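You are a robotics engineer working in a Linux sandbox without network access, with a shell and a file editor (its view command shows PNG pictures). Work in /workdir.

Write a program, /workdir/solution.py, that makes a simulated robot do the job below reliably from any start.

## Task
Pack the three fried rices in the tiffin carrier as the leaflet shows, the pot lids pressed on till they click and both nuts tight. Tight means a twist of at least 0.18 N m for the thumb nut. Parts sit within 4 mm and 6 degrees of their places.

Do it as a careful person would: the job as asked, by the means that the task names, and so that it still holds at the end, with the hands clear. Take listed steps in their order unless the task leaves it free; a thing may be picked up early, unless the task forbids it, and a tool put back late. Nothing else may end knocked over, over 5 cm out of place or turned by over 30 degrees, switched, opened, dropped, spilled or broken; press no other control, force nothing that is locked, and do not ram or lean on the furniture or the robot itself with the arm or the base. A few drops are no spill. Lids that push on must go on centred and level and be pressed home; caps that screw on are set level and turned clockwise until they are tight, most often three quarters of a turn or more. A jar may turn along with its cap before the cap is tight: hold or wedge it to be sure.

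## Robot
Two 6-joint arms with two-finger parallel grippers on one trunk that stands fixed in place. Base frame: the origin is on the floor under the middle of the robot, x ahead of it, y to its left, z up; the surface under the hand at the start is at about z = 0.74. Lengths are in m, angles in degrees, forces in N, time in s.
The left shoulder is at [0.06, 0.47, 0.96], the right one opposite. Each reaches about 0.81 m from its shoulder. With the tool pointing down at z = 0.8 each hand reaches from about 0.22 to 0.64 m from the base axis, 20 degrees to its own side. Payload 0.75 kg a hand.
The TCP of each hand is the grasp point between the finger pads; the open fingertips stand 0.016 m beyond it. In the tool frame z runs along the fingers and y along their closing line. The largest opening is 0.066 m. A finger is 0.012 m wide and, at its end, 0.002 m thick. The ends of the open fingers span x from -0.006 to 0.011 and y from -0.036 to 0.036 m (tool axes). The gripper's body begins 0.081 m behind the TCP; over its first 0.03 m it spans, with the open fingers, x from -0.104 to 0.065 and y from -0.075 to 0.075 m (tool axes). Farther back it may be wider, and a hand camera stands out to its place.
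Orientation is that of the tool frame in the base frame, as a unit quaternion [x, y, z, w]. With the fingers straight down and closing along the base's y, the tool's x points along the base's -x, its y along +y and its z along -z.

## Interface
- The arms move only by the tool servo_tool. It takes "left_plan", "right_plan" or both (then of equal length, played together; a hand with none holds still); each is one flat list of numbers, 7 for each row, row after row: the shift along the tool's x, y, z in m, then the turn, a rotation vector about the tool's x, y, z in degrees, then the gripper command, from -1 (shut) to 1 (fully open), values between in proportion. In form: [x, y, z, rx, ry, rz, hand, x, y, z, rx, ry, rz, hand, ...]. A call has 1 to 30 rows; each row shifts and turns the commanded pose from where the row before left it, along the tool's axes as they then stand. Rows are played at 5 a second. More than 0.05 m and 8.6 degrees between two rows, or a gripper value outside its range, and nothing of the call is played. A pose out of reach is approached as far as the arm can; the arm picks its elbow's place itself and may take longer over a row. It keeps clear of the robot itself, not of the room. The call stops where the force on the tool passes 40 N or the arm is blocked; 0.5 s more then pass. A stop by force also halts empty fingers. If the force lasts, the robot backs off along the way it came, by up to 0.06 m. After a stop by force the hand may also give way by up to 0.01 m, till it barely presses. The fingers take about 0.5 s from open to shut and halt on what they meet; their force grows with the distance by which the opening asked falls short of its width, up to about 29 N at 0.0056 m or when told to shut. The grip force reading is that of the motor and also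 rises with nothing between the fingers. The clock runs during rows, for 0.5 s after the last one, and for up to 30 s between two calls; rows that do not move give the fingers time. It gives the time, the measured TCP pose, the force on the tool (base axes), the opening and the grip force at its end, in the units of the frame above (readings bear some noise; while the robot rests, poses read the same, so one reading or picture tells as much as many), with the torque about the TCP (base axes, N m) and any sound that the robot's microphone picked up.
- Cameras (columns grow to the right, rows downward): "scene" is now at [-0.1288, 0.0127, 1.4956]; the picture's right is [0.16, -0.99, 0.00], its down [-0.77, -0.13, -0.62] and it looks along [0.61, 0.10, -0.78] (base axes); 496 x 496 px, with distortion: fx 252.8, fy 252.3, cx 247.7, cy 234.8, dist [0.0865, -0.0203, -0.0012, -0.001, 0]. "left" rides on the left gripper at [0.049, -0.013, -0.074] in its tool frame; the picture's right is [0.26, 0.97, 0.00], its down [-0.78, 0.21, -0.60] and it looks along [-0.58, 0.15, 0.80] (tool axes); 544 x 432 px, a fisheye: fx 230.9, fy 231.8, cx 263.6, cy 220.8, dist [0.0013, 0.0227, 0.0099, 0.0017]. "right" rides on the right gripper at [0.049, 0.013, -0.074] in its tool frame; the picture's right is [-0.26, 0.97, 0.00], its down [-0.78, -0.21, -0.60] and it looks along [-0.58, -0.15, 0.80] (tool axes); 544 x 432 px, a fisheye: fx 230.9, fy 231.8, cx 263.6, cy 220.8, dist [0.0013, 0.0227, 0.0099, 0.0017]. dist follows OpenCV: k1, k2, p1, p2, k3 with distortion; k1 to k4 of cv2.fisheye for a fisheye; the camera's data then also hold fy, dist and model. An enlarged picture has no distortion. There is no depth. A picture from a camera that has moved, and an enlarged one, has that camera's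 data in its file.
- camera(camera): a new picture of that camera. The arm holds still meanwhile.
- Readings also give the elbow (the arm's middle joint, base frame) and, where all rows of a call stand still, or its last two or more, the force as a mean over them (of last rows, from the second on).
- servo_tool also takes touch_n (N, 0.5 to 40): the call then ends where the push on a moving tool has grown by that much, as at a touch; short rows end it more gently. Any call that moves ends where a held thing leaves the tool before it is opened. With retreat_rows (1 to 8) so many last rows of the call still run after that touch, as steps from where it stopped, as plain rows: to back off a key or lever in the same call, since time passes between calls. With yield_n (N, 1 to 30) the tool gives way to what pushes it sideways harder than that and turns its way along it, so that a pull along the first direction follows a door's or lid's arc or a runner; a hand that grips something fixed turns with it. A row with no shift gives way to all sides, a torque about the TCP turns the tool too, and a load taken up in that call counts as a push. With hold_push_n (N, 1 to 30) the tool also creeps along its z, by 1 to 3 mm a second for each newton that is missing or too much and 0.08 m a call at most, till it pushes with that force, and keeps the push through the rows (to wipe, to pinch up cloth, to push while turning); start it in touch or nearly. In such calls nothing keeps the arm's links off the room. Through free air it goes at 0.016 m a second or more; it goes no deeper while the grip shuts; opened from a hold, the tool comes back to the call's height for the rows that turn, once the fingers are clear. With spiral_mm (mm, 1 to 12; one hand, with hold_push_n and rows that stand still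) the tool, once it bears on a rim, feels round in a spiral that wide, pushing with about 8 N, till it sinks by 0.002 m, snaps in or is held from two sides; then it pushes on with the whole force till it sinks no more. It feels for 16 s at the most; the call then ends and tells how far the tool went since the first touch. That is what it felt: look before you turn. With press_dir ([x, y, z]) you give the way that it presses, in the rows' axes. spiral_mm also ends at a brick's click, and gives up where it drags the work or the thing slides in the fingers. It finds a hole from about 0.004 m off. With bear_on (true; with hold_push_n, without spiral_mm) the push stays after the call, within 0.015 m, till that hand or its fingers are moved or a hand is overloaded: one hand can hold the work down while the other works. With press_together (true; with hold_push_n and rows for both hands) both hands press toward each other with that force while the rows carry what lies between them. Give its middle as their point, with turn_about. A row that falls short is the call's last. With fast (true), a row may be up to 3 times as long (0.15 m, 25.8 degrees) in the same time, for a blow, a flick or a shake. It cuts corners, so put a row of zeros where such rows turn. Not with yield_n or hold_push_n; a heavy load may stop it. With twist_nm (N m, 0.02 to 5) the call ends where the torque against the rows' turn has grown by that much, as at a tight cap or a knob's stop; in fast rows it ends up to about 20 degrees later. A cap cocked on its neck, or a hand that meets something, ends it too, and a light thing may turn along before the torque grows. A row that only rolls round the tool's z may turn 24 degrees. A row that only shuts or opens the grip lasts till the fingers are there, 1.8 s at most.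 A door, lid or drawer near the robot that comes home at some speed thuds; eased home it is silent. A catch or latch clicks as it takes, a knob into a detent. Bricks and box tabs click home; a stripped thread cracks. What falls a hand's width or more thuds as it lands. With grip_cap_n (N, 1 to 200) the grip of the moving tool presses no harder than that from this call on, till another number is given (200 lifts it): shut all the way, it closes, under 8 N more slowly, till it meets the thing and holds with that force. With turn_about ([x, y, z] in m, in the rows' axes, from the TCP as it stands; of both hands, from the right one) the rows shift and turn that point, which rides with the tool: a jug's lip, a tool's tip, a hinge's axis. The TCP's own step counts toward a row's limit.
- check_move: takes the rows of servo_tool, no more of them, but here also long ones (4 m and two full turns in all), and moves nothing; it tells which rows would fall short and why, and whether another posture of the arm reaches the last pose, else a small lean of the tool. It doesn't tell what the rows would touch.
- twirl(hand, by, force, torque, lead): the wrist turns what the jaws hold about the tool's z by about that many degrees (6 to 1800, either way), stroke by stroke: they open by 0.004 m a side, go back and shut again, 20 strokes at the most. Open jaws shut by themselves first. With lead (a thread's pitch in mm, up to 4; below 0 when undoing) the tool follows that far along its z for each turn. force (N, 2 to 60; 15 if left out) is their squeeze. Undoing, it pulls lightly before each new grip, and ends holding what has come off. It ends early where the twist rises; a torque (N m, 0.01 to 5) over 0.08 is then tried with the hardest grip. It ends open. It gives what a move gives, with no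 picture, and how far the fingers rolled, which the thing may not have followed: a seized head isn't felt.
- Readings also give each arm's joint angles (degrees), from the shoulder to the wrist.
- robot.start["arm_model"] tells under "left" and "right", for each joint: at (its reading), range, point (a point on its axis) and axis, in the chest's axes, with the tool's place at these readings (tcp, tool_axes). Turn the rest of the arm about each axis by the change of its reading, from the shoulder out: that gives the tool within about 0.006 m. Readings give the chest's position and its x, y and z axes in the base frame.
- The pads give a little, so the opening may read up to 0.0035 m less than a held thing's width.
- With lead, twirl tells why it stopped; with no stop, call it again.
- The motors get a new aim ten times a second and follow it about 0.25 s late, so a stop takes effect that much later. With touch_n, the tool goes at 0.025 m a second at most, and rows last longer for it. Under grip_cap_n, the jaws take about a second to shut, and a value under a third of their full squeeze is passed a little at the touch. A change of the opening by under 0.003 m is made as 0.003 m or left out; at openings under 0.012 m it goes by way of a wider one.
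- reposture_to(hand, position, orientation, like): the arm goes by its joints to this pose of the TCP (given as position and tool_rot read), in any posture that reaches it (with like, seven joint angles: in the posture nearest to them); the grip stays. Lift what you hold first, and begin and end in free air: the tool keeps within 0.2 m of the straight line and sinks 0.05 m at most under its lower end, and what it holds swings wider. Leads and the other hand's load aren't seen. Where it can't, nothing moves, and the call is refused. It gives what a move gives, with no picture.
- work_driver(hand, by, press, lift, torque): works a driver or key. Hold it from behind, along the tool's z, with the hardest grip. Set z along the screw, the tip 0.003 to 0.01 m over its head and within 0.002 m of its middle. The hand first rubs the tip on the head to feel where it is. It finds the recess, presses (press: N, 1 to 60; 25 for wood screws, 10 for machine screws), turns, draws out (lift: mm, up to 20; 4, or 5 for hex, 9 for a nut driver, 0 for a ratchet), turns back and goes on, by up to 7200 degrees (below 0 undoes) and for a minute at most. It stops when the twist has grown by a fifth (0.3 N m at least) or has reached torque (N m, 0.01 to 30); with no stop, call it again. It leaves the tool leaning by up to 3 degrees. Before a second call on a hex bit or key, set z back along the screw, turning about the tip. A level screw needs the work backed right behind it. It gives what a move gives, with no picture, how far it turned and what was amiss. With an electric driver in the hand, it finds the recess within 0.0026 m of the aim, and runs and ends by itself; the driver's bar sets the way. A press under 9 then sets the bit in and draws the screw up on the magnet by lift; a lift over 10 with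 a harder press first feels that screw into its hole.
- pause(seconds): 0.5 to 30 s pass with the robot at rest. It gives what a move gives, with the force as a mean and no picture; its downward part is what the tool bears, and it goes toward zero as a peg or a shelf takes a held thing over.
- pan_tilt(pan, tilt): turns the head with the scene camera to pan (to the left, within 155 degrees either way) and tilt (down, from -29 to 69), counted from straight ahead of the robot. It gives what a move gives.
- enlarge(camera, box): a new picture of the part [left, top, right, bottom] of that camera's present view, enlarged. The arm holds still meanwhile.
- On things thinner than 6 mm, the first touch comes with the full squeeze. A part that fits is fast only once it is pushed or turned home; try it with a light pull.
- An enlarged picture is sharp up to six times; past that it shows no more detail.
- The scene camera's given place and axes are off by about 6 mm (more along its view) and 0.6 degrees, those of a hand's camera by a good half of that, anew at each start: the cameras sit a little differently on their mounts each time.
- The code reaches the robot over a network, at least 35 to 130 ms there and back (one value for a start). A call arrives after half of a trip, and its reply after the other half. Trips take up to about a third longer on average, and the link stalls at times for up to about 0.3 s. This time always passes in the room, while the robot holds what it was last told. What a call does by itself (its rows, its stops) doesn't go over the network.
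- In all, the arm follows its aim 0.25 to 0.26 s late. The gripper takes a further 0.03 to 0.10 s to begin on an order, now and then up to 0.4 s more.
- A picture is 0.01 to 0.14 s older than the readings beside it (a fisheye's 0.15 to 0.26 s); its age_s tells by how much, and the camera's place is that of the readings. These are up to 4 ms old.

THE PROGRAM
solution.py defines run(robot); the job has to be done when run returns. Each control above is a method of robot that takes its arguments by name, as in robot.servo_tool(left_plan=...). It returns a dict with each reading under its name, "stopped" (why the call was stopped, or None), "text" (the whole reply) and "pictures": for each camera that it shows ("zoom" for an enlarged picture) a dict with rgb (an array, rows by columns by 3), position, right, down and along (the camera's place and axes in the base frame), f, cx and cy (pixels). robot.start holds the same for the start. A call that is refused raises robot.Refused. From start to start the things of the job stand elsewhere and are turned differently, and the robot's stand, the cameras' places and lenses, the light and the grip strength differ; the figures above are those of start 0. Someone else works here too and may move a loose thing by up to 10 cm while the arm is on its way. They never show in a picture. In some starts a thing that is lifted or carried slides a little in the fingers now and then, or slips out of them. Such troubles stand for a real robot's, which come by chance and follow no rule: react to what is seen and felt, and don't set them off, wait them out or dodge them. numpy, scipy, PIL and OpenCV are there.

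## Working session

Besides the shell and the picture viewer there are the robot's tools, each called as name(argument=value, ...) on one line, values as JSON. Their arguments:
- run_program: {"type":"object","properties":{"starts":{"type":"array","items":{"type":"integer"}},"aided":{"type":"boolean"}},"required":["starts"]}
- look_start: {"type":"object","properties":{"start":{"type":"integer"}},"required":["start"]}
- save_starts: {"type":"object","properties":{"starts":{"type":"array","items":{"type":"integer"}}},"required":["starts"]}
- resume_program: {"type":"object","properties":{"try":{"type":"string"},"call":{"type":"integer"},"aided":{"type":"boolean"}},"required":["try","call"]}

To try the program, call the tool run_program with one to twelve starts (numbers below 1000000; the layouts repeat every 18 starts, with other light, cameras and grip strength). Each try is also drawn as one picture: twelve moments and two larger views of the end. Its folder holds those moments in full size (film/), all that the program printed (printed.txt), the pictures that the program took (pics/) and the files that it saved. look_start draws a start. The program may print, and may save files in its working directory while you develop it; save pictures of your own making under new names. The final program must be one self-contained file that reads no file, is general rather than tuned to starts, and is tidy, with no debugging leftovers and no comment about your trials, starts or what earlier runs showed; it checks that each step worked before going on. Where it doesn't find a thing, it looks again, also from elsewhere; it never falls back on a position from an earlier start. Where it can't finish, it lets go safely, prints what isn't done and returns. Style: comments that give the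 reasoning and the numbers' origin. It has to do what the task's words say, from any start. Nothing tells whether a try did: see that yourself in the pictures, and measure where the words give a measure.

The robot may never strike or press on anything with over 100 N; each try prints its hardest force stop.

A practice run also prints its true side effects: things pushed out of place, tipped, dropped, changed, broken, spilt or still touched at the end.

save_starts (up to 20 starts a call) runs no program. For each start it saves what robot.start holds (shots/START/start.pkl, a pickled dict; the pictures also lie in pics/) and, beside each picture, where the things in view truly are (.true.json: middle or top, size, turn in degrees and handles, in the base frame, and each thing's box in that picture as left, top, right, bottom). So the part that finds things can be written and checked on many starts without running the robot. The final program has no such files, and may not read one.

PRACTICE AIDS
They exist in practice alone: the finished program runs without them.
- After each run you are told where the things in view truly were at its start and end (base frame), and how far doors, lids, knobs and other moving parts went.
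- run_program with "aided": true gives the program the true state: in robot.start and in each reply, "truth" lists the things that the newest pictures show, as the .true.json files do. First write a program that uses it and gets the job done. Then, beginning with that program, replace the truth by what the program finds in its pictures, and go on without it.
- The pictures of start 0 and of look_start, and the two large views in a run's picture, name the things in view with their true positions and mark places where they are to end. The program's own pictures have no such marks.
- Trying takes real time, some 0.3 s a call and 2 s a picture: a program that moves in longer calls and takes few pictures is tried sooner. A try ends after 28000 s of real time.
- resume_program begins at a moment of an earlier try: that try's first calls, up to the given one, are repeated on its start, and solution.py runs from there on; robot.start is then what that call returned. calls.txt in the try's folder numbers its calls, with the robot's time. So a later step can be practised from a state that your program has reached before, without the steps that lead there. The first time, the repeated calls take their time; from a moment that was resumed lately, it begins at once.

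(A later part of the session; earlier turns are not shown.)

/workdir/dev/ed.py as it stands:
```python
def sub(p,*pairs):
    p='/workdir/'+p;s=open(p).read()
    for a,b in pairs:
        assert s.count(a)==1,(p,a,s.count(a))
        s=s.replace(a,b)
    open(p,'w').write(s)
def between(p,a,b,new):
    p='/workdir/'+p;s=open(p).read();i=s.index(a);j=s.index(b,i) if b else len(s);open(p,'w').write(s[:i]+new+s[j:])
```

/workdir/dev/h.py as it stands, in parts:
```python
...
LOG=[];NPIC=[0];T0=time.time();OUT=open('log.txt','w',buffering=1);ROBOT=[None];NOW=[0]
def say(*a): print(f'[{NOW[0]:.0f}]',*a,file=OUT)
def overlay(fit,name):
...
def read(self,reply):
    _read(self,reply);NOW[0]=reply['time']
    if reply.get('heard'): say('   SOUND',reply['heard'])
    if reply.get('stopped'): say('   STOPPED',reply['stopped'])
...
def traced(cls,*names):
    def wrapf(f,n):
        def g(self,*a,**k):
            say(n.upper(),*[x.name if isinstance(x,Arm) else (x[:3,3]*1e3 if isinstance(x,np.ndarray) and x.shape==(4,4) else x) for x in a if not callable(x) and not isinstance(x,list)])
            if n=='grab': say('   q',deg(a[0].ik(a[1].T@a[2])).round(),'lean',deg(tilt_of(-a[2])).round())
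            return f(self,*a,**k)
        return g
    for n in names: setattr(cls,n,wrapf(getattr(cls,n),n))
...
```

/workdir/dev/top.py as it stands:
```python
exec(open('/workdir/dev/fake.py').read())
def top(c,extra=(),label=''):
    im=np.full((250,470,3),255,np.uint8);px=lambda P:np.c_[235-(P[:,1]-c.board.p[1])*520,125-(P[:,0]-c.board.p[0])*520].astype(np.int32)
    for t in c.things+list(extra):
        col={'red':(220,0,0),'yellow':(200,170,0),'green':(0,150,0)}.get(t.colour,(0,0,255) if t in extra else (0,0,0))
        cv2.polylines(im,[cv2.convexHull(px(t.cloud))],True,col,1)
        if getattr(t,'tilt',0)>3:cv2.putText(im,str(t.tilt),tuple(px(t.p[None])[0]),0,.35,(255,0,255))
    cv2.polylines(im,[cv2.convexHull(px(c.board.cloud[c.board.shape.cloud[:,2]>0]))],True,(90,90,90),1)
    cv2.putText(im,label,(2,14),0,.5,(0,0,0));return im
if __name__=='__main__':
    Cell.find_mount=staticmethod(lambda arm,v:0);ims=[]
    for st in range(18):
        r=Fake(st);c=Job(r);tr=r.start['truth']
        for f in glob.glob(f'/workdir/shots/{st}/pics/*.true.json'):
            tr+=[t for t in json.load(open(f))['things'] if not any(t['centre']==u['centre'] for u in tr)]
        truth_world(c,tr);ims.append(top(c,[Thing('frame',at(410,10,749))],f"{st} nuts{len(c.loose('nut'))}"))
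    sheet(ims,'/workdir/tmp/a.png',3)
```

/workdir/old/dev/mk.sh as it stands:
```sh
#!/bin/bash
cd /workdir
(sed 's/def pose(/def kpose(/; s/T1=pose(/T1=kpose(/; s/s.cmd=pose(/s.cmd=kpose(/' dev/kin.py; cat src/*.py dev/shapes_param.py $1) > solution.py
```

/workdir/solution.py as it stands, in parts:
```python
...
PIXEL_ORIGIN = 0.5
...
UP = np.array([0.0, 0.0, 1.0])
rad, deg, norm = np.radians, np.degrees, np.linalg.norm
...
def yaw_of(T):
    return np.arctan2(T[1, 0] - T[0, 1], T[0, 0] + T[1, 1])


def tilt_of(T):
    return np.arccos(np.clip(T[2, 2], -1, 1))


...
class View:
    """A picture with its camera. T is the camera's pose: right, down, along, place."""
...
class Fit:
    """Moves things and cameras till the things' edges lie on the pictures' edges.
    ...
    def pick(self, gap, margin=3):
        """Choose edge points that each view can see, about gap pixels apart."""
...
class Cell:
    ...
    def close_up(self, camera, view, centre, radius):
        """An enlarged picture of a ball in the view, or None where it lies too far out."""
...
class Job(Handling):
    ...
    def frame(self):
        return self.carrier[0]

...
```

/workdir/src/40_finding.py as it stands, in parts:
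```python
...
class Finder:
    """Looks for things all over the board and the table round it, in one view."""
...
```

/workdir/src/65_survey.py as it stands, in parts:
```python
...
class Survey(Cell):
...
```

```bash
cd /workdir; sed -n 261,490p src/80_job.py; cat dev/h.py; cat dev/t5.py; cat dev/lg.sh dev/mk.sh
```

```text
            self.seat_it(arm, seat, [6.5], beyond=0)
            arm.set_fingers(0)
        self.check_seated(arm, cap, raised(seat, MM))
        # The shut fingertips press on its middle, harder each time, till it is heard to snap.
        R = arm.T[:3, :3]
        press = pose(apply(cap.T, [0, 0, cap.shape.high[2] + 4.5 * MM * norm(R[:2, 2])]) - R @ TIPS, R)
        arm.settle(raised(press, 6 * MM), 1.2 * MM)
        for force in (6, 12, 18, 24, 28):
            if clicked() or arm.line(raised(press, -4 * MM), 0.004, free=False, force=-force * UP):
                break
        arm.line(raised(press, 0.025))
        self.check_seated(arm, cap, seat)
        if not clicked():
            raise Trouble("the pot lid did not click")
        self.packed(cap, seat)

    # ---- the thumb nuts
    def pack_nut(self, side):
        arm, seat = self.arms[side < 0], at(0, side * ROD, NUT_SEAT)
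        nut = self.part("nut", cost=lambda t: norm(t.p[:2] - arm.shoulder[:2]))
        if self.sits(nut, seat, 5):
            self.travel(arm, raised(self.over_rod(seat), 0.035), NUT_OPEN)
        else:
            upright = [(cost, grasp @ pose([1.5 * MM, 0, 0])) for cost, grasp in grasps("nut", [0])]
            self.start_nut(self.fetch(nut, seat, 32 * MM, upright, [arm]), seat)
        self.screw_down(arm, nut, seat)
        self.packed(nut, seat)

    def start_nut(self, arm, seat):
        """Bear lightly on the rod's tip, 13 mm over the seat. Sliding round, the nut finds the
        thread and sinks by the 5.5 mm of its collar."""
        nut = arm.held
        seat = seat @ pose(R=rot_z(yaw_of(self.over_rod(seat, 0) @ arm.grip @ inv(self.frame.T @ seat))))

        def tool(height, turn):
            return self.frame.T @ seat @ pose(UP * height * MM, rot_z(rad(turn))) @ inv(arm.grip)

        def height():
            self.look(arm, self.frame, close=[(nut.p, 0.035)], loose=(2, 1.5))
            return (nut.p[2] - (self.frame.T @ seat)[2, 3]) / MM

        self.travel(arm, tool(32, 45))
        for _ in range(4):
            for _ in range(2):
                height()
                arm.settle(tool(20, 45), 0.8 * MM, [arm.grip[:3, 3]])
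            if not arm.line(tool(6, 45), 0.004, free=False):
                arm.follow([tool(np.interp(a, (-45, 45), (3, 6)), a) for a in np.linspace(45, -45, 13)], free=False)
            if height() < 10:
                arm.held = None
                return arm.set_fingers(NUT_OPEN)
            arm.line(tool(10, 55), free=False)      # turned back first, in case the thread has taken after all
            arm.line(tool(22, 55), 0.005)
        raise Trouble("the nut does not go on its rod")

    def over_rod(self, seat, turn=45):
        """The tool pose with the wrist's axis over a rod and the fingertips 5 mm over the handle's bar.
        Within 45 degrees either way the fingers keep clear of the handle's post."""
        azimuth = yaw_of(self.frame.T) - np.sign(seat[1, 3]) * np.pi / 2 + rad(turn)
        return tool_at(apply(self.frame.T @ seat, UP * 5 * MM), azimuth) @ pose([TIPS[0] - MM, 0, 0])

    def screw_down(self, arm, nut, seat):
        """Run the nut down in quarter turns and tighten it. It has 6 mm to go, at 1 mm a turn."""
        height = 6.0

        def measure():
            nut.T, nut.level = self.frame.T @ raised(seat, height * MM), False
            fit = self.look(arm, self.frame, nut, close=[(nut.middle, 0.035)], loose=(2, 1))
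            if fit.support[nut] < 0.3 or not self.sits(nut, seat, 6):
                raise Trouble("the nut is not seen on its rod", nut)
            return (nut.p[2] - (self.frame.T @ seat)[2, 3]) / MM

        def take_place():
            measure()
            arm.settle(self.over_rod(seat), 1.0 * MM, [TIPS * UP])

        height = np.clip((nut.p[2] - (self.frame.T @ seat)[2, 3]) / MM, 0, 7)
        for _ in range(12):
            take_place()
            for _ in range(5):
                stopped = arm.roll(90, NUT_LIGHT, twist_nm=0.12)
                if stopped:
                    arm.set_fingers(NUT_OPEN)
                    break
                arm.roll(-90, NUT_OPEN)
                height = max(height - 0.25, 0)
            if "torque" in str(stopped) or height == 0:
                take_place()
                tight = self.tighten(arm)
                arm.set_fingers(NUT_OPEN)
                if tight:
                    height = 0
                    if measure() > 3.5:
                        raise Trouble("the nut jams before it is down")
                    return arm.line(raised(arm.T, 0.035))
        raise Trouble("the nut does not get tight")

    @staticmethod
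    def tighten(arm):
        """Turn on in small steps with the full grip. Returns False if the nut still runs freely.
        The torque reading holds some 0.05 N m of friction and 0.025 N m of noise, so 0.18 N m
        are sure from one reading of 0.33, or from a run of readings that average 0.24."""
        arm.set_fingers(0)
        readings, turned = [], 0
        while turned < 80:
            step = 1.5 if max(readings[-2:], default=0) > 0.12 else 4
            arm.roll(step, 0)
            readings, turned = readings + [arm.twist], turned + step
            if readings[-1] >= 0.33 or len(readings) >= 10 and np.mean(readings[-10:]) >= 0.24:
                return True
            if turned > 40 and step == 4 and readings[-1] < 0.12:
                break
        return False

    # ---- the cutlery
    def watch(self, arm, point):
        """Bring the camera of this arm to where it sees a point from close by, from its own side."""
        room, options, side = self.room(beside=self.other(arm)), [], np.sign(arm.shoulder[1])
        for bearing, distance, azimuth, lean in product(rad([45, 60, 80, 100]), (0.14, 0.18, 0.23, 0.28),
                                                        rad(np.arange(-150, 0, 15)), rad([25, 35, 45, 55])):
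            eye = point + distance * unit(heading(side * bearing) + 0.9 * UP)
            R = tool_at(eye, side * azimuth, lean)[:3, :3]
            T = pose(eye - R @ arm.mount[:3, 3], R)
            sight = apply(inv(T), point)
            off_axis = np.arccos(unit(sight - arm.mount[:3, 3]) @ arm.mount[:3, 2])
            if off_axis < rad(38) and not fingers(66).hides(np.array([sight]), arm.mount[:3, 3], -6 * MM)[0]:
                options.append((self.awkward(arm, T, 0.03, 66, room) + 10 * distance + abs(bearing - np.pi / 2), T))
        for cost, T in sorted(options, key=lambda o: o[0])[:8]:
            if cost < np.inf and self.route(arm, T, 66):
                self.travel(arm, T, 66)
                return arm
        return None

    def stow(self, kind, y):
        """Stand a stick or the paddle in its hole in the holder, which is 66 mm deep. Where the
        hand cannot go so low beside the carrier, the thing slides the last 25 mm by itself."""
        seat, gate, arm = at(82, y, 4), 66, self.arms[bool(self.arms[1].held)]
        stops = {short: (raised(seat, short * MM), (gate + 18 - short) * MM) for short in (0, 25)}

        @lru_cache(None)
        def cost(thing, short):
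            goal, rise = self.frame.T @ stops[short][0], stops[short][1]
            best = self.best_turn(arm, goal, rise) if arm.held else self.plan(thing, thing.T, goal, rise)
            return best[0] + short / 25 if best else np.inf

        thing = arm.held or self.part(kind, cost=lambda t: min(cost(t, short) for short in stops))
        if not self.sits(thing, seat):
            if not arm.held:
                arm = self.fetch(thing, *stops[min(stops, key=partial(cost, thing))])
                cost.cache_clear()
            short = min(stops, key=partial(cost, thing))
            seat, hole = raised(self.bring(arm, *stops[short]), -short * MM), apply(self.frame.T, [0.082, y * MM, 0.07])
            self.bound, helper = (thing, seat, 4 * MM), self.watch(self.other(arm), hole)
            self.seat_it(arm, seat, [gate], beyond=0, short=short, close=[(hole + UP * 0.01, 0.035)], helper=helper)
            thing.T = self.frame.T @ seat
            self.sight(arm, thing, loose=(5, 5), least=0.3, helper=helper)      # it leans a little in its hole
        self.carrier.append(thing)

    # ---- when a step goes wrong
    def free_hands(self, keep=CUTLERY):
        """Let go of what is clamped, set down what is carried, and get clear. Cutlery
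        would not stand on the board, so it stays in the hand for the next try."""
        for arm in self.arms:
            arm.forget(0.02)
            if arm.held:
                arm.set_fingers(0)
                if not self.grips(arm, arm.held):
                    self.lose(arm.held)
                    arm.held = None
                elif arm.held.kind not in keep:
                    self.put_back(arm)
            if not arm.held and arm.opening < arm.width - 1:
                arm.set_fingers(min(66, arm.width + 10))
            if arm.T[2, 3] < 0.98:
                arm.line(raised(arm.T, 0.035), free=False)

    def attempt(self, name, step):
        """Do a step. After trouble the hands are freed, the scene is surveyed anew and the step is taken up again."""
        self.fresh, self.bound, unseen = False, None, None
        for tries in range(7):
            try:
                if tries:
                    self.free_hands()
                    self.survey(unseen)
                    unseen = None
                step()
                return True
            except (Trouble, self.robot.Refused) as trouble:
                print(f"{name}: {trouble}")
                unseen = getattr(trouble, "unseen", None) or unseen
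        return False

    def set_down_here(self, arm):
        """The last resort: go straight down till something bears the load, and let go."""
        while arm.held and arm.held.cloud[:, 2].min() > BOARD_TOP - 9 * MM:
            T = raised(arm.T, -0.015)
            if arm.line(T, 0.005, free=False) or arm.T[2, 3] > T[2, 3] + 8 * MM:
                break
        if arm.held:
            self.let_go(arm)

    def withdraw(self, failed):
        """End with empty hands, clear of everything."""
        actions = [partial(self.free_hands, ())] * failed
        for action in actions + [partial(act, arm) for act in (self.set_down_here, self.park) for arm in self.arms]:
            try:
                action()
            except (Trouble, self.robot.Refused) as trouble:
                print(f"withdrawing: {trouble}")


def run(robot):
    job = Job(robot)
    steps = [("finding the parts", job.survey), ("bringing the frame within reach", job.bring_frame_near)]
    for colour in TIERS:
        steps += [(f"the {colour} tier", partial(job.pack_tier, colour)), (f"the {colour} pot", partial(job.pack_pot, colour)),
                  (f"the {colour} pot's lid", job.pack_cap)]
    steps += [("the carrier lid", job.pack_lid), ("the handle", job.pack_handle),
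              ("the left nut", partial(job.pack_nut, 1)), ("the right nut", partial(job.pack_nut, -1)),
              ("the first chopstick", partial(job.stow, "stick", 30)), ("the second chopstick", partial(job.stow, "stick", 8)),
              ("the paddle", partial(job.stow, "paddle", -26))]
    while steps and job.attempt(*steps[0]):
        steps.pop(0)
    job.withdraw(failed=bool(steps))
    print("Not done: " + ", ".join(name for name, _ in steps) if steps else "The carrier is packed.")
# ======== dev harness
import pickle,time,traceback,base64,os,sys
from PIL import Image
np.set_printoptions(precision=1,suppress=True,linewidth=170)
KIND={'tier':'tier','pot':'pot','pot lid':'cap','carrier lid':'lid','carrier handle':'handle','thumb nut':'nut','chopstick':'stick','paddle':'paddle'}
def truth_world(c,truth):
    th=[]
    for t in truth:
        k=KIND.get(t['name']) or KIND.get(t['name'].split()[-1])
        if k:
            T=pose([*t['centre'][:2],.749 if t['tilt']<3 else t['foot_top_z'][0]],rot_z(rad(t['yaw']+90) if k in('tier','handle') else 0))
            th.append(Thing(k,T,colour=t['name'].split()[0] if k in('tier','pot') else None));th[-1].tilt=t['tilt'];th[-1].level=t['tilt']<3 and k not in CUTLERY
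    lid=[t for t in th if t.kind=='lid'][0].p
    B=np.array([lid[0]+.1,lid[1]+.165,.749])
    for t in th:
        if t.tilt>3 and t.kind not in CUTLERY:
            d=t.p-B;out=unit([np.sign(d[0]),0,0] if abs(d[0])-.17>abs(d[1])-.41 else [0,np.sign(d[1]),0]);z=t.p[2];m=t.middle
            t.T=pose(t.p,rot(cross(UP,out)*rad(t.tilt))@t.T[:3,:3]);t.T[:2,3]+=(m-t.middle)[:2];t.T[2,3]+=z-t.cloud[:,2].min()
    c.things=th+[Thing('board',pose(B)),Thing('frame',pose(B+[.04,0,0]))];c.carrier=[c.things[-1]];c.set_board(c.things[-2]);c.missing=[]
LOG=[];NPIC=[0];T0=time.time();OUT=open('log.txt','w',buffering=1);ROBOT=[None];NOW=[0]
def say(*a): print(f'[{NOW[0]:.0f}]',*a,file=OUT)
def overlay(fit,name):
    ims=[]
    for v,o,uv,n,J in fit.linearise():
        im=cv2.resize((255*(v.rgb/255.)**.75).astype(np.uint8),None,fx=1.3,fy=1.3,interpolation=cv2.INTER_CUBIC)
        for u in ((uv+.5)*1.3).astype(int):
            if 0<=u[1]<im.shape[0] and 0<=u[0]<im.shape[1]: im[u[1],u[0]]=(0,255,255)
        ims.append(im)
    if ims:
        h=max(i.shape[0] for i in ims);Image.fromarray(np.hstack([np.pad(i,((0,h-i.shape[0]),(0,0),(0,0))) for i in ims])).save(name,quality=90)
def rel(A,B):
    D=inv(A)@B;return f"{D[:3,3]*1e3} {deg(rotvec(D[:3,:3]))}"
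_look=Cell.look
def look(self,arm,*targets,**k):
    T1=arm.T;g1=arm.anchor;P=[t.T for t in targets];t0=time.process_time();fit=_look(self,arm,*targets,**k);NPIC[0]+=1
    overlay(fit,f'L{NPIC[0]:03d}.jpg');e=twist_to(T1,arm.T)
    s=f"L{NPIC[0]} {arm.name[0]} sc{fit.score:.2f} d{e[:3]*1e3}{deg(e[3:])}"
    for t,p in zip(targets,P): s+=f" | {t} {fit.support.get(t,0):.2f}/{fit.seen.get(t,0)} {(t.p-p[:3,3])*1e3} y{deg(wrap(yaw_of(t.T)-yaw_of(p))):.1f} t{deg(tilt_of(t.T)):.1f}"
    if arm.held: s+=f" | held {fit.support.get(arm.held,0):.2f}/{fit.seen.get(arm.held,0)} {rel(g1,arm.grip)}{'' if g1 is arm.anchor else ' SLID'} @{apply(inv(self.carrier[0].T),arm.held.p)*1e3} t{deg(tilt_of(arm.held.T)):.1f}"
    say(s)
    LOG.append(('look',arm.name,arm.q,arm.T,arm.held and arm.held.kind,arm.errors,arm.mount,arm.width,[(t.kind,t.colour,t.T,t is arm.held,fit.support.get(t),fit.seen.get(t)) for t in self.things],NPIC[0]))
    return fit
Cell.look=look
_follow=Arm.follow
def follow(self,path,**k):
    r=_follow(self,path,**k);e=twist_to(path[-1],self.T)
    LOG.append(('move',self.name,self.q,e,len(path),k))
    say(f"   m {self.name[0]} n{len(path)} e{e[:3]*1e3}{deg(e[3:])} F{np.array(self.reply[self.name+'_contact_force'])} w{self.width:.1f}",'' if k.get('free',1) else 'touch',r or '')
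    return r
Arm.follow=follow
_read=Arm.read
def read(self,reply):
    _read(self,reply);NOW[0]=reply['time']
    if reply.get('heard'): say('   SOUND',reply['heard'])
    if reply.get('stopped'): say('   STOPPED',reply['stopped'])
Arm.read=read
def traced(cls,*names):
    def wrapf(f,n):
        def g(self,*a,**k):
            say(n.upper(),*[x.name if isinstance(x,Arm) else (x[:3,3]*1e3 if isinstance(x,np.ndarray) and x.shape==(4,4) else x) for x in a if not callable(x) and not isinstance(x,list)])
            if n=='grab': say('   q',deg(a[0].ik(a[1].T@a[2])).round(),'lean',deg(tilt_of(-a[2])).round())
            return f(self,*a,**k)
        return g
    for n in names: setattr(cls,n,wrapf(getattr(cls,n),n))
traced(Job,'grab','set_aside','drag','fetch','insert','lower','let_go','check_seated','put_down','watch','start_nut','screw_down')
def nut_truth(r): return [(x['centre'][2],x['yaw'],x['tilt']) for x in r.get('truth',[]) if 'nut' in x['name'] and x['centre'][2]>.85]
def scene_zoom(c,centre,r,name):
    v=View(c.robot.camera(camera='scene')['pictures']['scene']);z=c.close_up('scene',v,np.array(centre),r)
    if z is not None: Image.fromarray((255*(z.rgb/255.)**.7).astype(np.uint8)).save(name)
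def run(robot):
    try: experiment(robot)
    except Exception: say(traceback.format_exc()[-900:]);print(traceback.format_exc()[-120:])
    pickle.dump(LOG,open('log.pkl','wb'));print('real',round(time.time()-T0))
exec(open('/workdir/dev/fake.py').read())
np.set_printoptions(precision=0,suppress=True,linewidth=170)
from collections import defaultdict
class F1:
    support=defaultdict(lambda:1);seen={};share=staticmethod(lambda *a:1)
Cell.look=lambda s,*a,**k:F1
Cell.close_up=lambda *a:None
Cell.find_mount=staticmethod(lambda arm,v:setattr(arm,'mount',inv(arm.fk(arm.q))@v.T))
_grab=Handling.grab;V='-v' in sys.argv
def grab(s,arm,t,g):
    arm.want=HOLDS[t.kind].width;OUTP.append(f"{t.kind[:3]}{arm.name[0].upper()}{deg(tilt_of(-g)):.0f}");_grab(s,arm,t,g)
Handling.grab=grab
_read=Arm.read
def read(s,r):
    _read(s,r);s.snaps+=1
    if s.opening==0: s.width=getattr(s,'want',0)
Arm.read=read
Job.check_seated=lambda s,arm,t,seat,**k:setattr(t,'T',s.frame.T@seat)
Job.screw_down=lambda s,arm,t,seat:(arm.line(s.over_rod(seat)),arm.line(raised(arm.T,.035)))
_drag=Job.drag
def drag(s,g): OUTP.append(f"S{g[:2,3]*1e3}");_drag(s,g)
Job.drag=drag
_watch=Job.watch
def watch(s,*a):
    r=_watch(s,*a)
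    if r is None: OUTP.append('!nowatch')
    return r
Job.watch=watch
for st in [int(a) for a in sys.argv[1:] if a!='-v']:
    r=Fake(st);t0=time.time();c=Job(r);OUTP=[]
    for a in c.arms:c.park(a)
    truth_world(c,r.start['truth'])
    steps=[(c.bring_frame_near,)]
    for k,col in enumerate(('red','yellow','green')): steps+=[(c.pack_tier,col),(c.pack_pot,col),(c.pack_cap,)]
    steps+=[(c.pack_lid,),(c.pack_handle,)]+[(c.pack_nut,1),(c.pack_nut,-1)][:len(c.loose('nut'))]+[(c.stow,'stick',30),(c.stow,'stick',8),(c.stow,'paddle',-26)]
    for f,*a in steps:
        c.bound=None
        try:f(*a)
        except (Trouble,IndexError) as e:
            OUTP.append(f"!!{f.__name__}:{e}!!")
            if V: import traceback;traceback.print_exc()
            for arm in c.arms:
                if arm.held: arm.held.T=pose([2,2,2]);c.carrier.append(arm.held);arm.held=None
                arm.line(raised(arm.T,.05))
    print(st,f'{time.time()-t0:.0f}s t{r.t:.0f}',*OUTP,flush=True)
#!/bin/bash
# lg.sh run_start step [m]
f=/workdir/runs/$(echo $1 | sed 's/_/_start/')/log.txt
awk -v s="$2" '/STEP /{on=($3==s)} on' $f | { if [ -z "$3" ]; then grep -v '    m [lr] '; else cat; fi; } | sed -e 's/  */ /g' -e 's/\[ /[/g' -e 's/ \]/]/g' | cut -c1-${W:-200}
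#!/bin/bash
cd /workdir
cat src/*.py "$@" > solution.py
```

```bash
cd /workdir; cat dev/fake.py dev/ed.py dev/d1.py; ls runs | tail -20; ls runs/010_start24 | head -20; cat dev/t6.py
```

```text
"""offline stand-in for planning tests: no pictures, perfect arm"""
exec(open('/workdir/dev/env.py').read())
class Fake:
    class Refused(Exception):pass
    def __init__(s,st):
        s.start=pickle.load(open(f'/workdir/shots/{st}/start.pkl','rb'));s.r=dict(s.start);s.t=0
        s.start['truth']=json.load(open(glob.glob(f'/workdir/shots/{st}/pics/*scene.true.json')[0]))['things']
        for f in glob.glob(f'/workdir/shots/{st}/pics/*.true.json'):
            s.start['truth']+=[t for t in json.load(open(f))['things'] if not any(t['centre']==u['centre'] for u in s.start['truth'])]
        if st%18==3: s.start['truth'].append(dict(name='thumb nut',centre=[.587,-.35,.75],tilt=50,yaw=0,foot_top_z=[.74,.76]))
        s.T={h:pose(s.r[h+'_position'],Rotation.from_quat(s.r[h+'_tool_rot']).as_matrix()) for h in('left','right')}
    def servo_tool(s,**k):
        for h in s.T:
            if h+'_plan' in k:
                rows=np.reshape(k[h+'_plan'],(-1,7));s.t+=.2*len(rows)+.5
                for r in rows:
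                    assert norm(r[:3])<=.05 and norm(r[3:6])<=8.6,r
                    s.T[h]=s.T[h]@pose(r[:3],rot(rad(r[3:6])))
                s.r[h+'_position']=s.T[h][:3,3];s.r[h+'_tool_rot']=Rotation.from_matrix(s.T[h][:3,:3]).as_quat();s.r[h+'_width']=(r[6]+1)*.033
        s.r['time']=s.t;s.r['stopped']=None;s.r['text']='';return dict(s.r)
_h=open('/workdir/dev/h.py').read();exec(_h[_h.index('KIND='):_h.index('LOG=[]')]);exec(_h[_h.index('def scene_zoom'):_h.index('def scene_zoom')])
def sub(p,*pairs):
    p='/workdir/'+p;s=open(p).read()
    for a,b in pairs:
        assert s.count(a)==1,(p,a,s.count(a))
        s=s.replace(a,b)
    open(p,'w').write(s)
def between(p,a,b,new):
    p='/workdir/'+p;s=open(p).read();i=s.index(a);j=s.index(b,i) if b else len(s);open(p,'w').write(s[:i]+new+s[j:])
exec(open('/workdir/dev/env.py').read())
_h=open('/workdir/dev/h.py').read();exec(_h[_h.index('KIND='):_h.index('LOG=[]')])
np.set_printoptions(precision=0,suppress=True)
class C: 
    def set_walls(s,b): s.board=b
ims=[]
for s in sys.argv[1:]:
    p=pickle.load(open(f'runs/010_start{s}/pano0.pkl','rb'));v=View(p);c=C();truth_world(c,p['truth']);t0=time.time()
    b=find_board(v);M=c.board.T@inv(b.T);print(s,'board',(b.p-c.board.p)*1e3,round(deg(yaw_of(b.T)),2),f'{time.time()-t0:.1f}s',end=' ')
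    F=Finder(v,b.T);c2=Cell.__new__(Cell);c2.set_walls(b);found=[b,c2.walls[0]]+[Thing(k,b.T@at(x,y,0)) for k,x,y in(('stick',135,-255),('stick',135,-305),('paddle',133,-355))]
    for k,col in [('frame',None)]+[('tier',x) for x in TIERS]+[('lid',None),('handle',None)]+[('pot',x) for x in TIERS]+[('cap',None)]*4+[('nut',None)]*3:
        t=Thing(k,pose(),colour=col);t0=time.time();q=F.find(t,found)
        u=min([x for x in c.things if x.kind==k and x.colour==col],key=lambda x:norm(x.middle-apply(M,t.middle)))
        print(f"| {k[:3]} {q:.2f} e{norm(u.middle-apply(M,t.middle))*1e3:.0f}"+(f" y{deg(wrap(yaw_of(t.T)-yaw_of(u.T),np.pi)):.0f}" if k in('tier','handle','frame') else '')+(f" t{deg(tilt_of(t.T)):.0f}/{getattr(u,'tilt',0)}" if not t.level or getattr(u,'tilt',0) else '')+f" {time.time()-t0:.0f}s",end=' ')
        if q>SURE: found.append(t)
    print();ims.append(draw(v,found,scale=1))
sheet(ims,'tmp/p.png',1)
006_start2
006_start6
008_start21
008_start3
008_start39
008_start57
009_start111
009_start21
009_start3
009_start39
009_start57
009_start93
010_start18
010_start19
010_start23
010_start24
010_start25
010_start28
010_start31
010_start34
L001.jpg
L002.jpg
L003.jpg
L004.jpg
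L005.jpg
L006.jpg
L007.jpg
L008.jpg
L009.jpg
L010.jpg
L011.jpg
L012.jpg
L013.jpg
L014.jpg
L015.jpg
L016.jpg
L017.jpg
L018.jpg
L019.jpg
L020.jpg
src=open('/workdir/dev/t5.py').read();exec(src[:src.index('for st in [int')]);_t=open('/workdir/dev/top.py').read();exec(_t[_t.index('def top'):_t.index('if __name__')])
def world_of(st):
    r=Fake(st);c=Job(r)
    for a in c.arms:c.park(a)
    truth_world(c,r.start['truth']);return c
OUTP=[]
if __name__=='__main__' and len(sys.argv)<2:
  ims=[]
  for st in (15,12,9):
    c=world_of(st);ims.append(top(c,[Thing('frame',at(410,10,749))],f'{st} B{c.board.p*1e3}'))
    try: c.bring_frame_near()
    except Trouble as e: print(e)
    ims.append(top(c));print(st,[(str(t),(t.p*1e3)[:2]) for t in c.things if t.kind in('nut','handle','frame','lid','cap')])
  sheet([cv2.resize(i,None,fx=1.5,fy=1.5) for i in ims],'/workdir/tmp/a.png',2)
```

```bash
cd /workdir; cp dev/h.py dev/h_old.py; python - <<'E'
exec(open('dev/ed.py').read())
between('dev/h.py','def nut_truth',None,'''traced(Job,'free_hands','put_back','calibrate','seek_by_hand','lose','set_down_here')
def scene_zoom(c,centre,r,name):
    v=View(c.robot.camera(camera='scene')['pictures']['scene']);z=c.close_up('scene',v,np.array(centre),r)
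    if z is not None: Image.fromarray((255*(z.rgb/255.)**.7).astype(np.uint8)).save(name)
STOP=99;NSTEP=[0];NPANO=[0];TROUBLES=[];_print=print
def print(*a): say('PRINT',*a);TROUBLES.append(' '.join(map(str,a)))
_pano=Survey.panorama
def panorama(self,*a):
    v=_pano(self,*a);NPANO[0]+=1;self.last_pano=v
    pickle.dump(dict(rgb=v.rgb.round().astype(np.uint8),f=v.f[0],cx=v.centre[0]+PIXEL_ORIGIN,cy=v.centre[1]+PIXEL_ORIGIN,**dict(zip(("right","down","along","position"),v.T[:3].T)),
        things=[(t.kind,t.colour,t.T,t.level,t in self.carrier) for t in self.things]),open(f'pano{NPANO[0]}.pkl','wb'))
    return v
Survey.panorama=panorama
_find=Finder.find
def find(self,thing,others,rests):
    r=_find(self,thing,others,rests)
    if r>0: say(f'   find {thing} {r:.2f} {thing.p*1e3} y{deg(yaw_of(thing.T)):.0f} t{deg(tilt_of(thing.T)):.0f}')
    return r
Finder.find=find
_survey=Survey.survey
def survey(self,*a):
    say('SURVEY',*a);t0=time.process_time()
    try: _survey(self,*a)
    finally:
        say(f'   cpu {time.process_time()-t0:.0f} missing',self.missing)
        if self.things: f=Fit([self.last_pano],self.things,[]);f.pick(4);overlay(f,f'P{NPANO[0]}.jpg')
Survey.survey=survey
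_attempt=Job.attempt
def attempt(self,name,step):
    if NSTEP[0]>STOP: return True
    say('STEP',NSTEP[0],name);NSTEP[0]+=1;ROBOT[0]=self
    return _attempt(self,name,step)
Job.attempt=attempt
_tighten=Job.tighten
def tighten(arm):
    tw=[];_roll=arm.roll
    def roll(*a,**k):
        r=_roll(*a,**k);tw.append(round(arm.twist,2));return r
    arm.roll=roll;r=_tighten(arm);del arm.roll;say('TIGHTEN',r,tw);return r
Job.tighten=staticmethod(tighten)
_run=run
def run(robot):
    try: _run(robot);scene_zoom(ROBOT[0],ROBOT[0].frame.p+.1*UP,.17,'end.jpg')
    except Exception: say(traceback.format_exc()[-1500:]);_print(traceback.format_exc()[-150:])
    pickle.dump(LOG,open('log.pkl','wb'));_print(len(TROUBLES)-1,'troubles;',TROUBLES[-1][:40] if TROUBLES else '','; real',round(time.time()-T0))
''')
E
echo "STOP=1" > dev/x4.py; bash dev/mk.sh dev/h.py dev/x4.py; python -c "
import ast;ast.parse(open('solution.py').read())"; python -m pyflakes src/*.py 2>/dev/null | head -3; bash dev/mk.sh; python -m pyflakes solution.py | head;  bash dev/mk.sh dev/h.py dev/x4.py
```

```text
python3.13: No module named pyflakes
```

run_program(starts=[21,41], aided=true)

```text
start 21: the program crashed; ended at 0 s after 0 calls; force stops 0; side effects: none; picture: runs/011_start21/film.png
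truly, at the start (base frame, m): red tier middle [0.531, 0.365, 0.774], turned 57.0 degrees; red garnish pot middle [0.354, 0.19, 0.766], turned -90.0 degrees; yellow tier middle [0.399, -0.27, 0.774], turned -90.0 degrees; yellow garnish pot middle [0.39, 0.321, 0.766], turned 83.0 degrees; green tier middle [0.264, 0.353, 0.774], turned 71.0 degrees; green garnish pot middle [0.518, 0.176, 0.766], turned -112.0 degrees; carrier lid middle [0.304, -0.135, 0.764], turned -90.0 degrees; carrier handle middle [0.493, -0.1, 0.771], turned 179.0 degrees; travel chopstick middle [0.539, -0.225, 0.839], turned -90.0 degrees; travel chopstick middle [0.539, -0.275, 0.839], turned -90.0 degrees; bamboo rice paddle middle [0.537, -0.325, 0.824], turned -90.0 degrees; pot lid middle [0.314, 0.12, 0.754], turned 47.0 degrees; pot lid middle [0.279, 0.047, 0.754], turned -90.0 degrees; pot lid middle [0.279, -0.021, 0.754], turned -90.0 degrees; thumb nut middle [0.297, -0.35, 0.756], turned -2.0 degrees; tiffin carrier board middle [0.404, 0.03, 0.767], turned -90.0 degrees
truly, at the end (base frame, m): red tier middle [0.531, 0.365, 0.774], turned 57.0 degrees; red garnish pot middle [0.354, 0.19, 0.766], turned -90.0 degrees; yellow tier middle [0.399, -0.27, 0.774], turned -90.0 degrees; yellow garnish pot middle [0.39, 0.321, 0.766], turned 83.0 degrees; green tier middle [0.264, 0.353, 0.774], turned 71.0 degrees; green garnish pot middle [0.518, 0.176, 0.766], turned -112.0 degrees; carrier lid middle [0.304, -0.135, 0.764], turned -90.0 degrees; carrier handle middle [0.493, -0.1, 0.771], turned 179.0 degrees; travel chopstick middle [0.539, -0.225, 0.839], turned -90.0 degrees; travel chopstick middle [0.539, -0.275, 0.839], turned -90.0 degrees; bamboo rice paddle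 middle [0.537, -0.325, 0.824], turned -90.0 degrees; pot lid middle [0.314, 0.12, 0.754], turned 47.0 degrees; pot lid middle [0.279, 0.047, 0.754], turned -90.0 degrees; pot lid middle [0.279, -0.021, 0.754], turned -90.0 degrees; thumb nut middle [0.297, -0.35, 0.756], turned -2.0 degrees; tiffin carrier board middle [0.404, 0.03, 0.767], turned -90.0 degrees
Traceback (most recent call last):
  File "solution.py", line 2306, in run
    try: _run(robot);scene_zoom(ROBOT[0],ROBOT[0].frame.p+.1*UP,.17,'end.jpg')
         ~~~~^^^^^^^
  File "solution.py", line 2195, in run
    while steps and job.attempt(*steps[0]):
                    ~~~~~~~~~~~^^^^^^^^^^^
  File "solution.py", line 2294, in attempt
    say('STEP',NSTEP[0],name);NSTEP[0]+=1;ROBOT[0]=self
    ~~~^^^^^^^^^^^^^^^^^^^^^^
  File "solution.py", line 2219, in say
    def say(*a): print(f'[{NOW[0]:.0f}]',*a,file=OUT)
                 ~~~~~^^^^^^^^^^^^^^^^^^^^^^^^^^^^^^^
TypeError: print() got an unexpected keyword argument 'file'

During handling of the above exception, another exception occurred:

Traceback (most recent call last):
  File "solution.py", line 2307, in run
    except Exception: say(traceback.format_exc()[-1500:]);_print(traceback.format_exc()[-150:])
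                      ~~~^^^^^^^^^^^^^^^^^^^^^^^^^^^^^^^^
  File "solution.py", line 2219, in say
    def say(*a): print(f'[{NOW[0]:.0f}]',*a,file=OUT)
                 ~~~~~^^^^^^^^^^^^^^^^^^^^^^^^^^^^^^^
TypeError: print() got an unexpected keyword argument 'file'

start 41: the program crashed; ended at 0 s after 0 calls; force stops 0; side effects: none; picture: runs/011_start41/film.png
truly, at the start (base frame, m): red tier middle [0.636, 0.334, 0.773], turned -4.0 degrees; red garnish pot middle [0.536, 0.162, 0.766], turned -43.0 degrees; yellow tier middle [0.449, -0.27, 0.774], turned -90.0 degrees; yellow garnish pot middle [0.348, 0.135, 0.766], turned -67.0 degrees; green tier middle [0.431, 0.331, 0.774], turned -77.0 degrees; green garnish pot middle [0.411, 0.164, 0.766], turned -166.0 degrees; carrier lid middle [0.354, -0.135, 0.764], turned -90.0 degrees; carrier handle middle [0.524, -0.12, 0.771], turned 0.0 degrees; travel chopstick middle [0.589, -0.225, 0.839], turned -90.0 degrees; travel chopstick middle [0.589, -0.275, 0.839], turned -90.0 degrees; bamboo rice paddle middle [0.587, -0.325, 0.824], turned -90.0 degrees; pot lid middle [0.285, 0.046, 0.754], turned -4.0 degrees; pot lid middle [0.352, 0.047, 0.754], turned -74.0 degrees; pot lid middle [0.329, -0.021, 0.754], turned -90.0 degrees; thumb nut middle [0.313, -0.334, 0.756], turned -160.0 degrees; tiffin carrier board middle [0.454, 0.03, 0.767], turned -90.0 degrees
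truly, at the end (base frame, m): red tier middle [0.636, 0.334, 0.773], turned -4.0 degrees; red garnish pot middle [0.536, 0.162, 0.766], turned -43.0 degrees; yellow tier middle [0.449, -0.27, 0.774], turned -90.0 degrees; yellow garnish pot middle [0.348, 0.135, 0.766], turned -67.0 degrees; green tier middle [0.431, 0.331, 0.774], turned -77.0 degrees; green garnish pot middle [0.411, 0.164, 0.766], turned -166.0 degrees; carrier lid middle [0.354, -0.135, 0.764], turned -90.0 degrees; carrier handle middle [0.524, -0.12, 0.771], turned 0.0 degrees; travel chopstick middle [0.589, -0.225, 0.839], turned -90.0 degrees; travel chopstick middle [0.589, -0.275, 0.839], turned -90.0 degrees; bamboo rice paddle middle [0.587, -0.325, 0.824], turned -90.0 degrees; pot lid middle [0.285, 0.046, 0.754], turned -4.0 degrees; pot lid middle [0.352, 0.047, 0.754], turned -74.0 degrees; pot lid middle [0.329, -0.021, 0.754], turned -90.0 degrees; thumb nut middle [0.313, -0.334, 0.756], turned -160.0 degrees; tiffin carrier board middle [0.454, 0.03, 0.767], turned -90.0 degrees
Traceback (most recent call last):
  File "solution.py", line 2306, in run
    try: _run(robot);scene_zoom(ROBOT[0],ROBOT[0].frame.p+.1*UP,.17,'end.jpg')
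         ~~~~^^^^^^^
  File "solution.py", line 2195, in run
    while steps and job.attempt(*steps[0]):
                    ~~~~~~~~~~~^^^^^^^^^^^
  File "solution.py", line 2294, in attempt
    say('STEP',NSTEP[0],name);NSTEP[0]+=1;ROBOT[0]=self
    ~~~^^^^^^^^^^^^^^^^^^^^^^
  File "solution.py", line 2219, in say
    def say(*a): print(f'[{NOW[0]:.0f}]',*a,file=OUT)
                 ~~~~~^^^^^^^^^^^^^^^^^^^^^^^^^^^^^^^
TypeError: print() got an unexpected keyword argument 'file'

During handling of the above exception, another exception occurred:

Traceback (most recent call last):
  File "solution.py", line 2307, in run
    except Exception: say(traceback.format_exc()[-1500:]);_print(traceback.format_exc()[-150:])
                      ~~~^^^^^^^^^^^^^^^^^^^^^^^^^^^^^^^^
  File "solution.py", line 2219, in say
    def say(*a): print(f'[{NOW[0]:.0f}]',*a,file=OUT)
                 ~~~~~^^^^^^^^^^^^^^^^^^^^^^^^^^^^^^^
TypeError: print() got an unexpected keyword argument 'file'
```

```bash
cd /workdir; python - <<'E'
exec(open('dev/ed.py').read())
sub('dev/h.py',("def say(*a): print(f'[{NOW[0]:.0f}]',*a,file=OUT)","_print=print\ndef say(*a): _print(f'[{NOW[0]:.0f}]',*a,file=OUT)"),("TROUBLES=[];_print=print","TROUBLES=[]"))
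E
bash dev/mk.sh dev/h.py dev/x4.py; cat > dev/names.py <<'E'
# poor man's pyflakes: undefined global names and unknown self attributes
import ast,builtins,sys,re
src=open(sys.argv[1] if len(sys.argv)>1 else '/workdir/solution.py').read();tree=ast.parse(src)
defined=set(dir(builtins));attrs=set()
for n in ast.walk(tree):
    if isinstance(n,(ast.FunctionDef,ast.ClassDef)): defined.add(n.name);attrs.add(n.name)
    elif isinstance(n,ast.Name) and isinstance(n.ctx,ast.Store): defined.add(n.id);attrs.add(n.id)
    elif isinstance(n,ast.arg): defined.add(n.arg)
    elif isinstance(n,ast.alias): defined.add((n.asname or n.name).split('.')[0])
    elif isinstance(n,ast.ExceptHandler) and n.name: defined.add(n.name)
    elif isinstance(n,ast.Attribute) and isinstance(n.ctx,ast.Store): attrs.add(n.attr)
print('undefined',sorted({n.id for n in ast.walk(tree) if isinstance(n,ast.Name) and n.id not in defined}))
print('attrs',sorted({n.attr for n in ast.walk(tree) if isinstance(n,ast.Attribute) and isinstance(n.value,ast.Name) and n.value.id in('self','arm','thing','fit','job','view','finder') and n.attr not in attrs}))
print('unused',[n.name for n in ast.walk(tree) if isinstance(n,ast.FunctionDef) and len(re.findall(r'\b'+n.name+r'\b',src))<2])
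E
python dev/names.py
```

```text
undefined []
attrs []
unused ['align', 'truth_world', '__repr__', 'on_level']
```

run_program(starts=[21,41], aided=true)

```text
start 21: the program ran to its end; ended at 208 s after 89 calls; force stops 0; side effects: none; picture: runs/012_start21/film.png
truly, at the start (base frame, m): red tier middle [0.531, 0.365, 0.774], turned 57.0 degrees; red garnish pot middle [0.354, 0.19, 0.766], turned -90.0 degrees; yellow tier middle [0.399, -0.27, 0.774], turned -90.0 degrees; yellow garnish pot middle [0.39, 0.321, 0.766], turned 83.0 degrees; green tier middle [0.264, 0.353, 0.774], turned 71.0 degrees; green garnish pot middle [0.518, 0.176, 0.766], turned -112.0 degrees; carrier lid middle [0.304, -0.135, 0.764], turned -90.0 degrees; carrier handle middle [0.493, -0.1, 0.771], turned 179.0 degrees; travel chopstick middle [0.539, -0.225, 0.839], turned -90.0 degrees; travel chopstick middle [0.539, -0.275, 0.839], turned -90.0 degrees; bamboo rice paddle middle [0.537, -0.325, 0.824], turned -90.0 degrees; pot lid middle [0.314, 0.12, 0.754], turned 47.0 degrees; pot lid middle [0.279, 0.047, 0.754], turned -90.0 degrees; pot lid middle [0.279, -0.021, 0.754], turned -90.0 degrees; thumb nut middle [0.297, -0.35, 0.756], turned -2.0 degrees; tiffin carrier board middle [0.404, 0.03, 0.767], turned -90.0 degrees
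truly, at the end (base frame, m): red tier middle [0.531, 0.365, 0.774], turned 57.0 degrees; red garnish pot middle [0.354, 0.19, 0.766], turned -90.0 degrees; yellow tier middle [0.399, -0.27, 0.774], turned -90.0 degrees; yellow garnish pot middle [0.39, 0.321, 0.766], turned 83.0 degrees; green tier middle [0.264, 0.353, 0.774], turned 71.0 degrees; green garnish pot middle [0.518, 0.176, 0.766], turned -112.0 degrees; carrier lid middle [0.304, -0.135, 0.764], turned -90.0 degrees; carrier handle middle [0.493, -0.1, 0.771], turned 179.0 degrees; travel chopstick middle [0.539, -0.225, 0.839], turned -90.0 degrees; travel chopstick middle [0.539, -0.275, 0.839], turned -90.0 degrees; bamboo rice paddle middle [0.537, -0.325, 0.824], turned -90.0 degrees; pot lid middle [0.314, 0.12, 0.754], turned 47.0 degrees; pot lid middle [0.279, 0.047, 0.754], turned -90.0 degrees; pot lid middle [0.279, -0.021, 0.754], turned -90.0 degrees; thumb nut middle [0.297, -0.35, 0.756], turned -2.0 degrees; fire extinguisher middle [0.051, 0.709, 0.759], turned 0.0 degrees
2 troubles; The carrier is packed. ; real 380

start 41: the program ran to its end; ended at 187 s after 82 calls; force stops 0; side effects: none; picture: runs/012_start41/film.png
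truly, at the start (base frame, m): red tier middle [0.636, 0.334, 0.773], turned -4.0 degrees; red garnish pot middle [0.536, 0.162, 0.766], turned -43.0 degrees; yellow tier middle [0.449, -0.27, 0.774], turned -90.0 degrees; yellow garnish pot middle [0.348, 0.135, 0.766], turned -67.0 degrees; green tier middle [0.431, 0.331, 0.774], turned -77.0 degrees; green garnish pot middle [0.411, 0.164, 0.766], turned -166.0 degrees; carrier lid middle [0.354, -0.135, 0.764], turned -90.0 degrees; carrier handle middle [0.524, -0.12, 0.771], turned 0.0 degrees; travel chopstick middle [0.589, -0.225, 0.839], turned -90.0 degrees; travel chopstick middle [0.589, -0.275, 0.839], turned -90.0 degrees; bamboo rice paddle middle [0.587, -0.325, 0.824], turned -90.0 degrees; pot lid middle [0.285, 0.046, 0.754], turned -4.0 degrees; pot lid middle [0.352, 0.047, 0.754], turned -74.0 degrees; pot lid middle [0.329, -0.021, 0.754], turned -90.0 degrees; thumb nut middle [0.313, -0.334, 0.756], turned -160.0 degrees; tiffin carrier board middle [0.454, 0.03, 0.767], turned -90.0 degrees
truly, at the end (base frame, m): red tier middle [0.636, 0.334, 0.772], turned -4.0 degrees; red garnish pot middle [0.536, 0.162, 0.766], turned -43.0 degrees; yellow tier middle [0.449, -0.27, 0.774], turned -90.0 degrees; yellow garnish pot middle [0.348, 0.135, 0.766], turned -67.0 degrees; green tier middle [0.431, 0.331, 0.774], turned -77.0 degrees; green garnish pot middle [0.411, 0.164, 0.766], turned -166.0 degrees; carrier lid middle [0.354, -0.135, 0.764], turned -90.0 degrees; carrier handle middle [0.524, -0.12, 0.771], turned 0.0 degrees; travel chopstick middle [0.589, -0.225, 0.839], turned -90.0 degrees; travel chopstick middle [0.589, -0.275, 0.839], turned -90.0 degrees; bamboo rice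 paddle middle [0.587, -0.325, 0.824], turned -90.0 degrees; pot lid middle [0.285, 0.046, 0.754], turned -4.0 degrees; pot lid middle [0.315, 0.199, 0.754], turned -44.0 degrees; pot lid middle [0.334, -0.249, 0.754], turned -120.0 degrees; thumb nut middle [0.313, -0.334, 0.756], turned -160.0 degrees; fire extinguisher middle [0.101, 0.709, 0.759], turned 0.0 degrees
0 troubles; The carrier is packed. ; real 358
```

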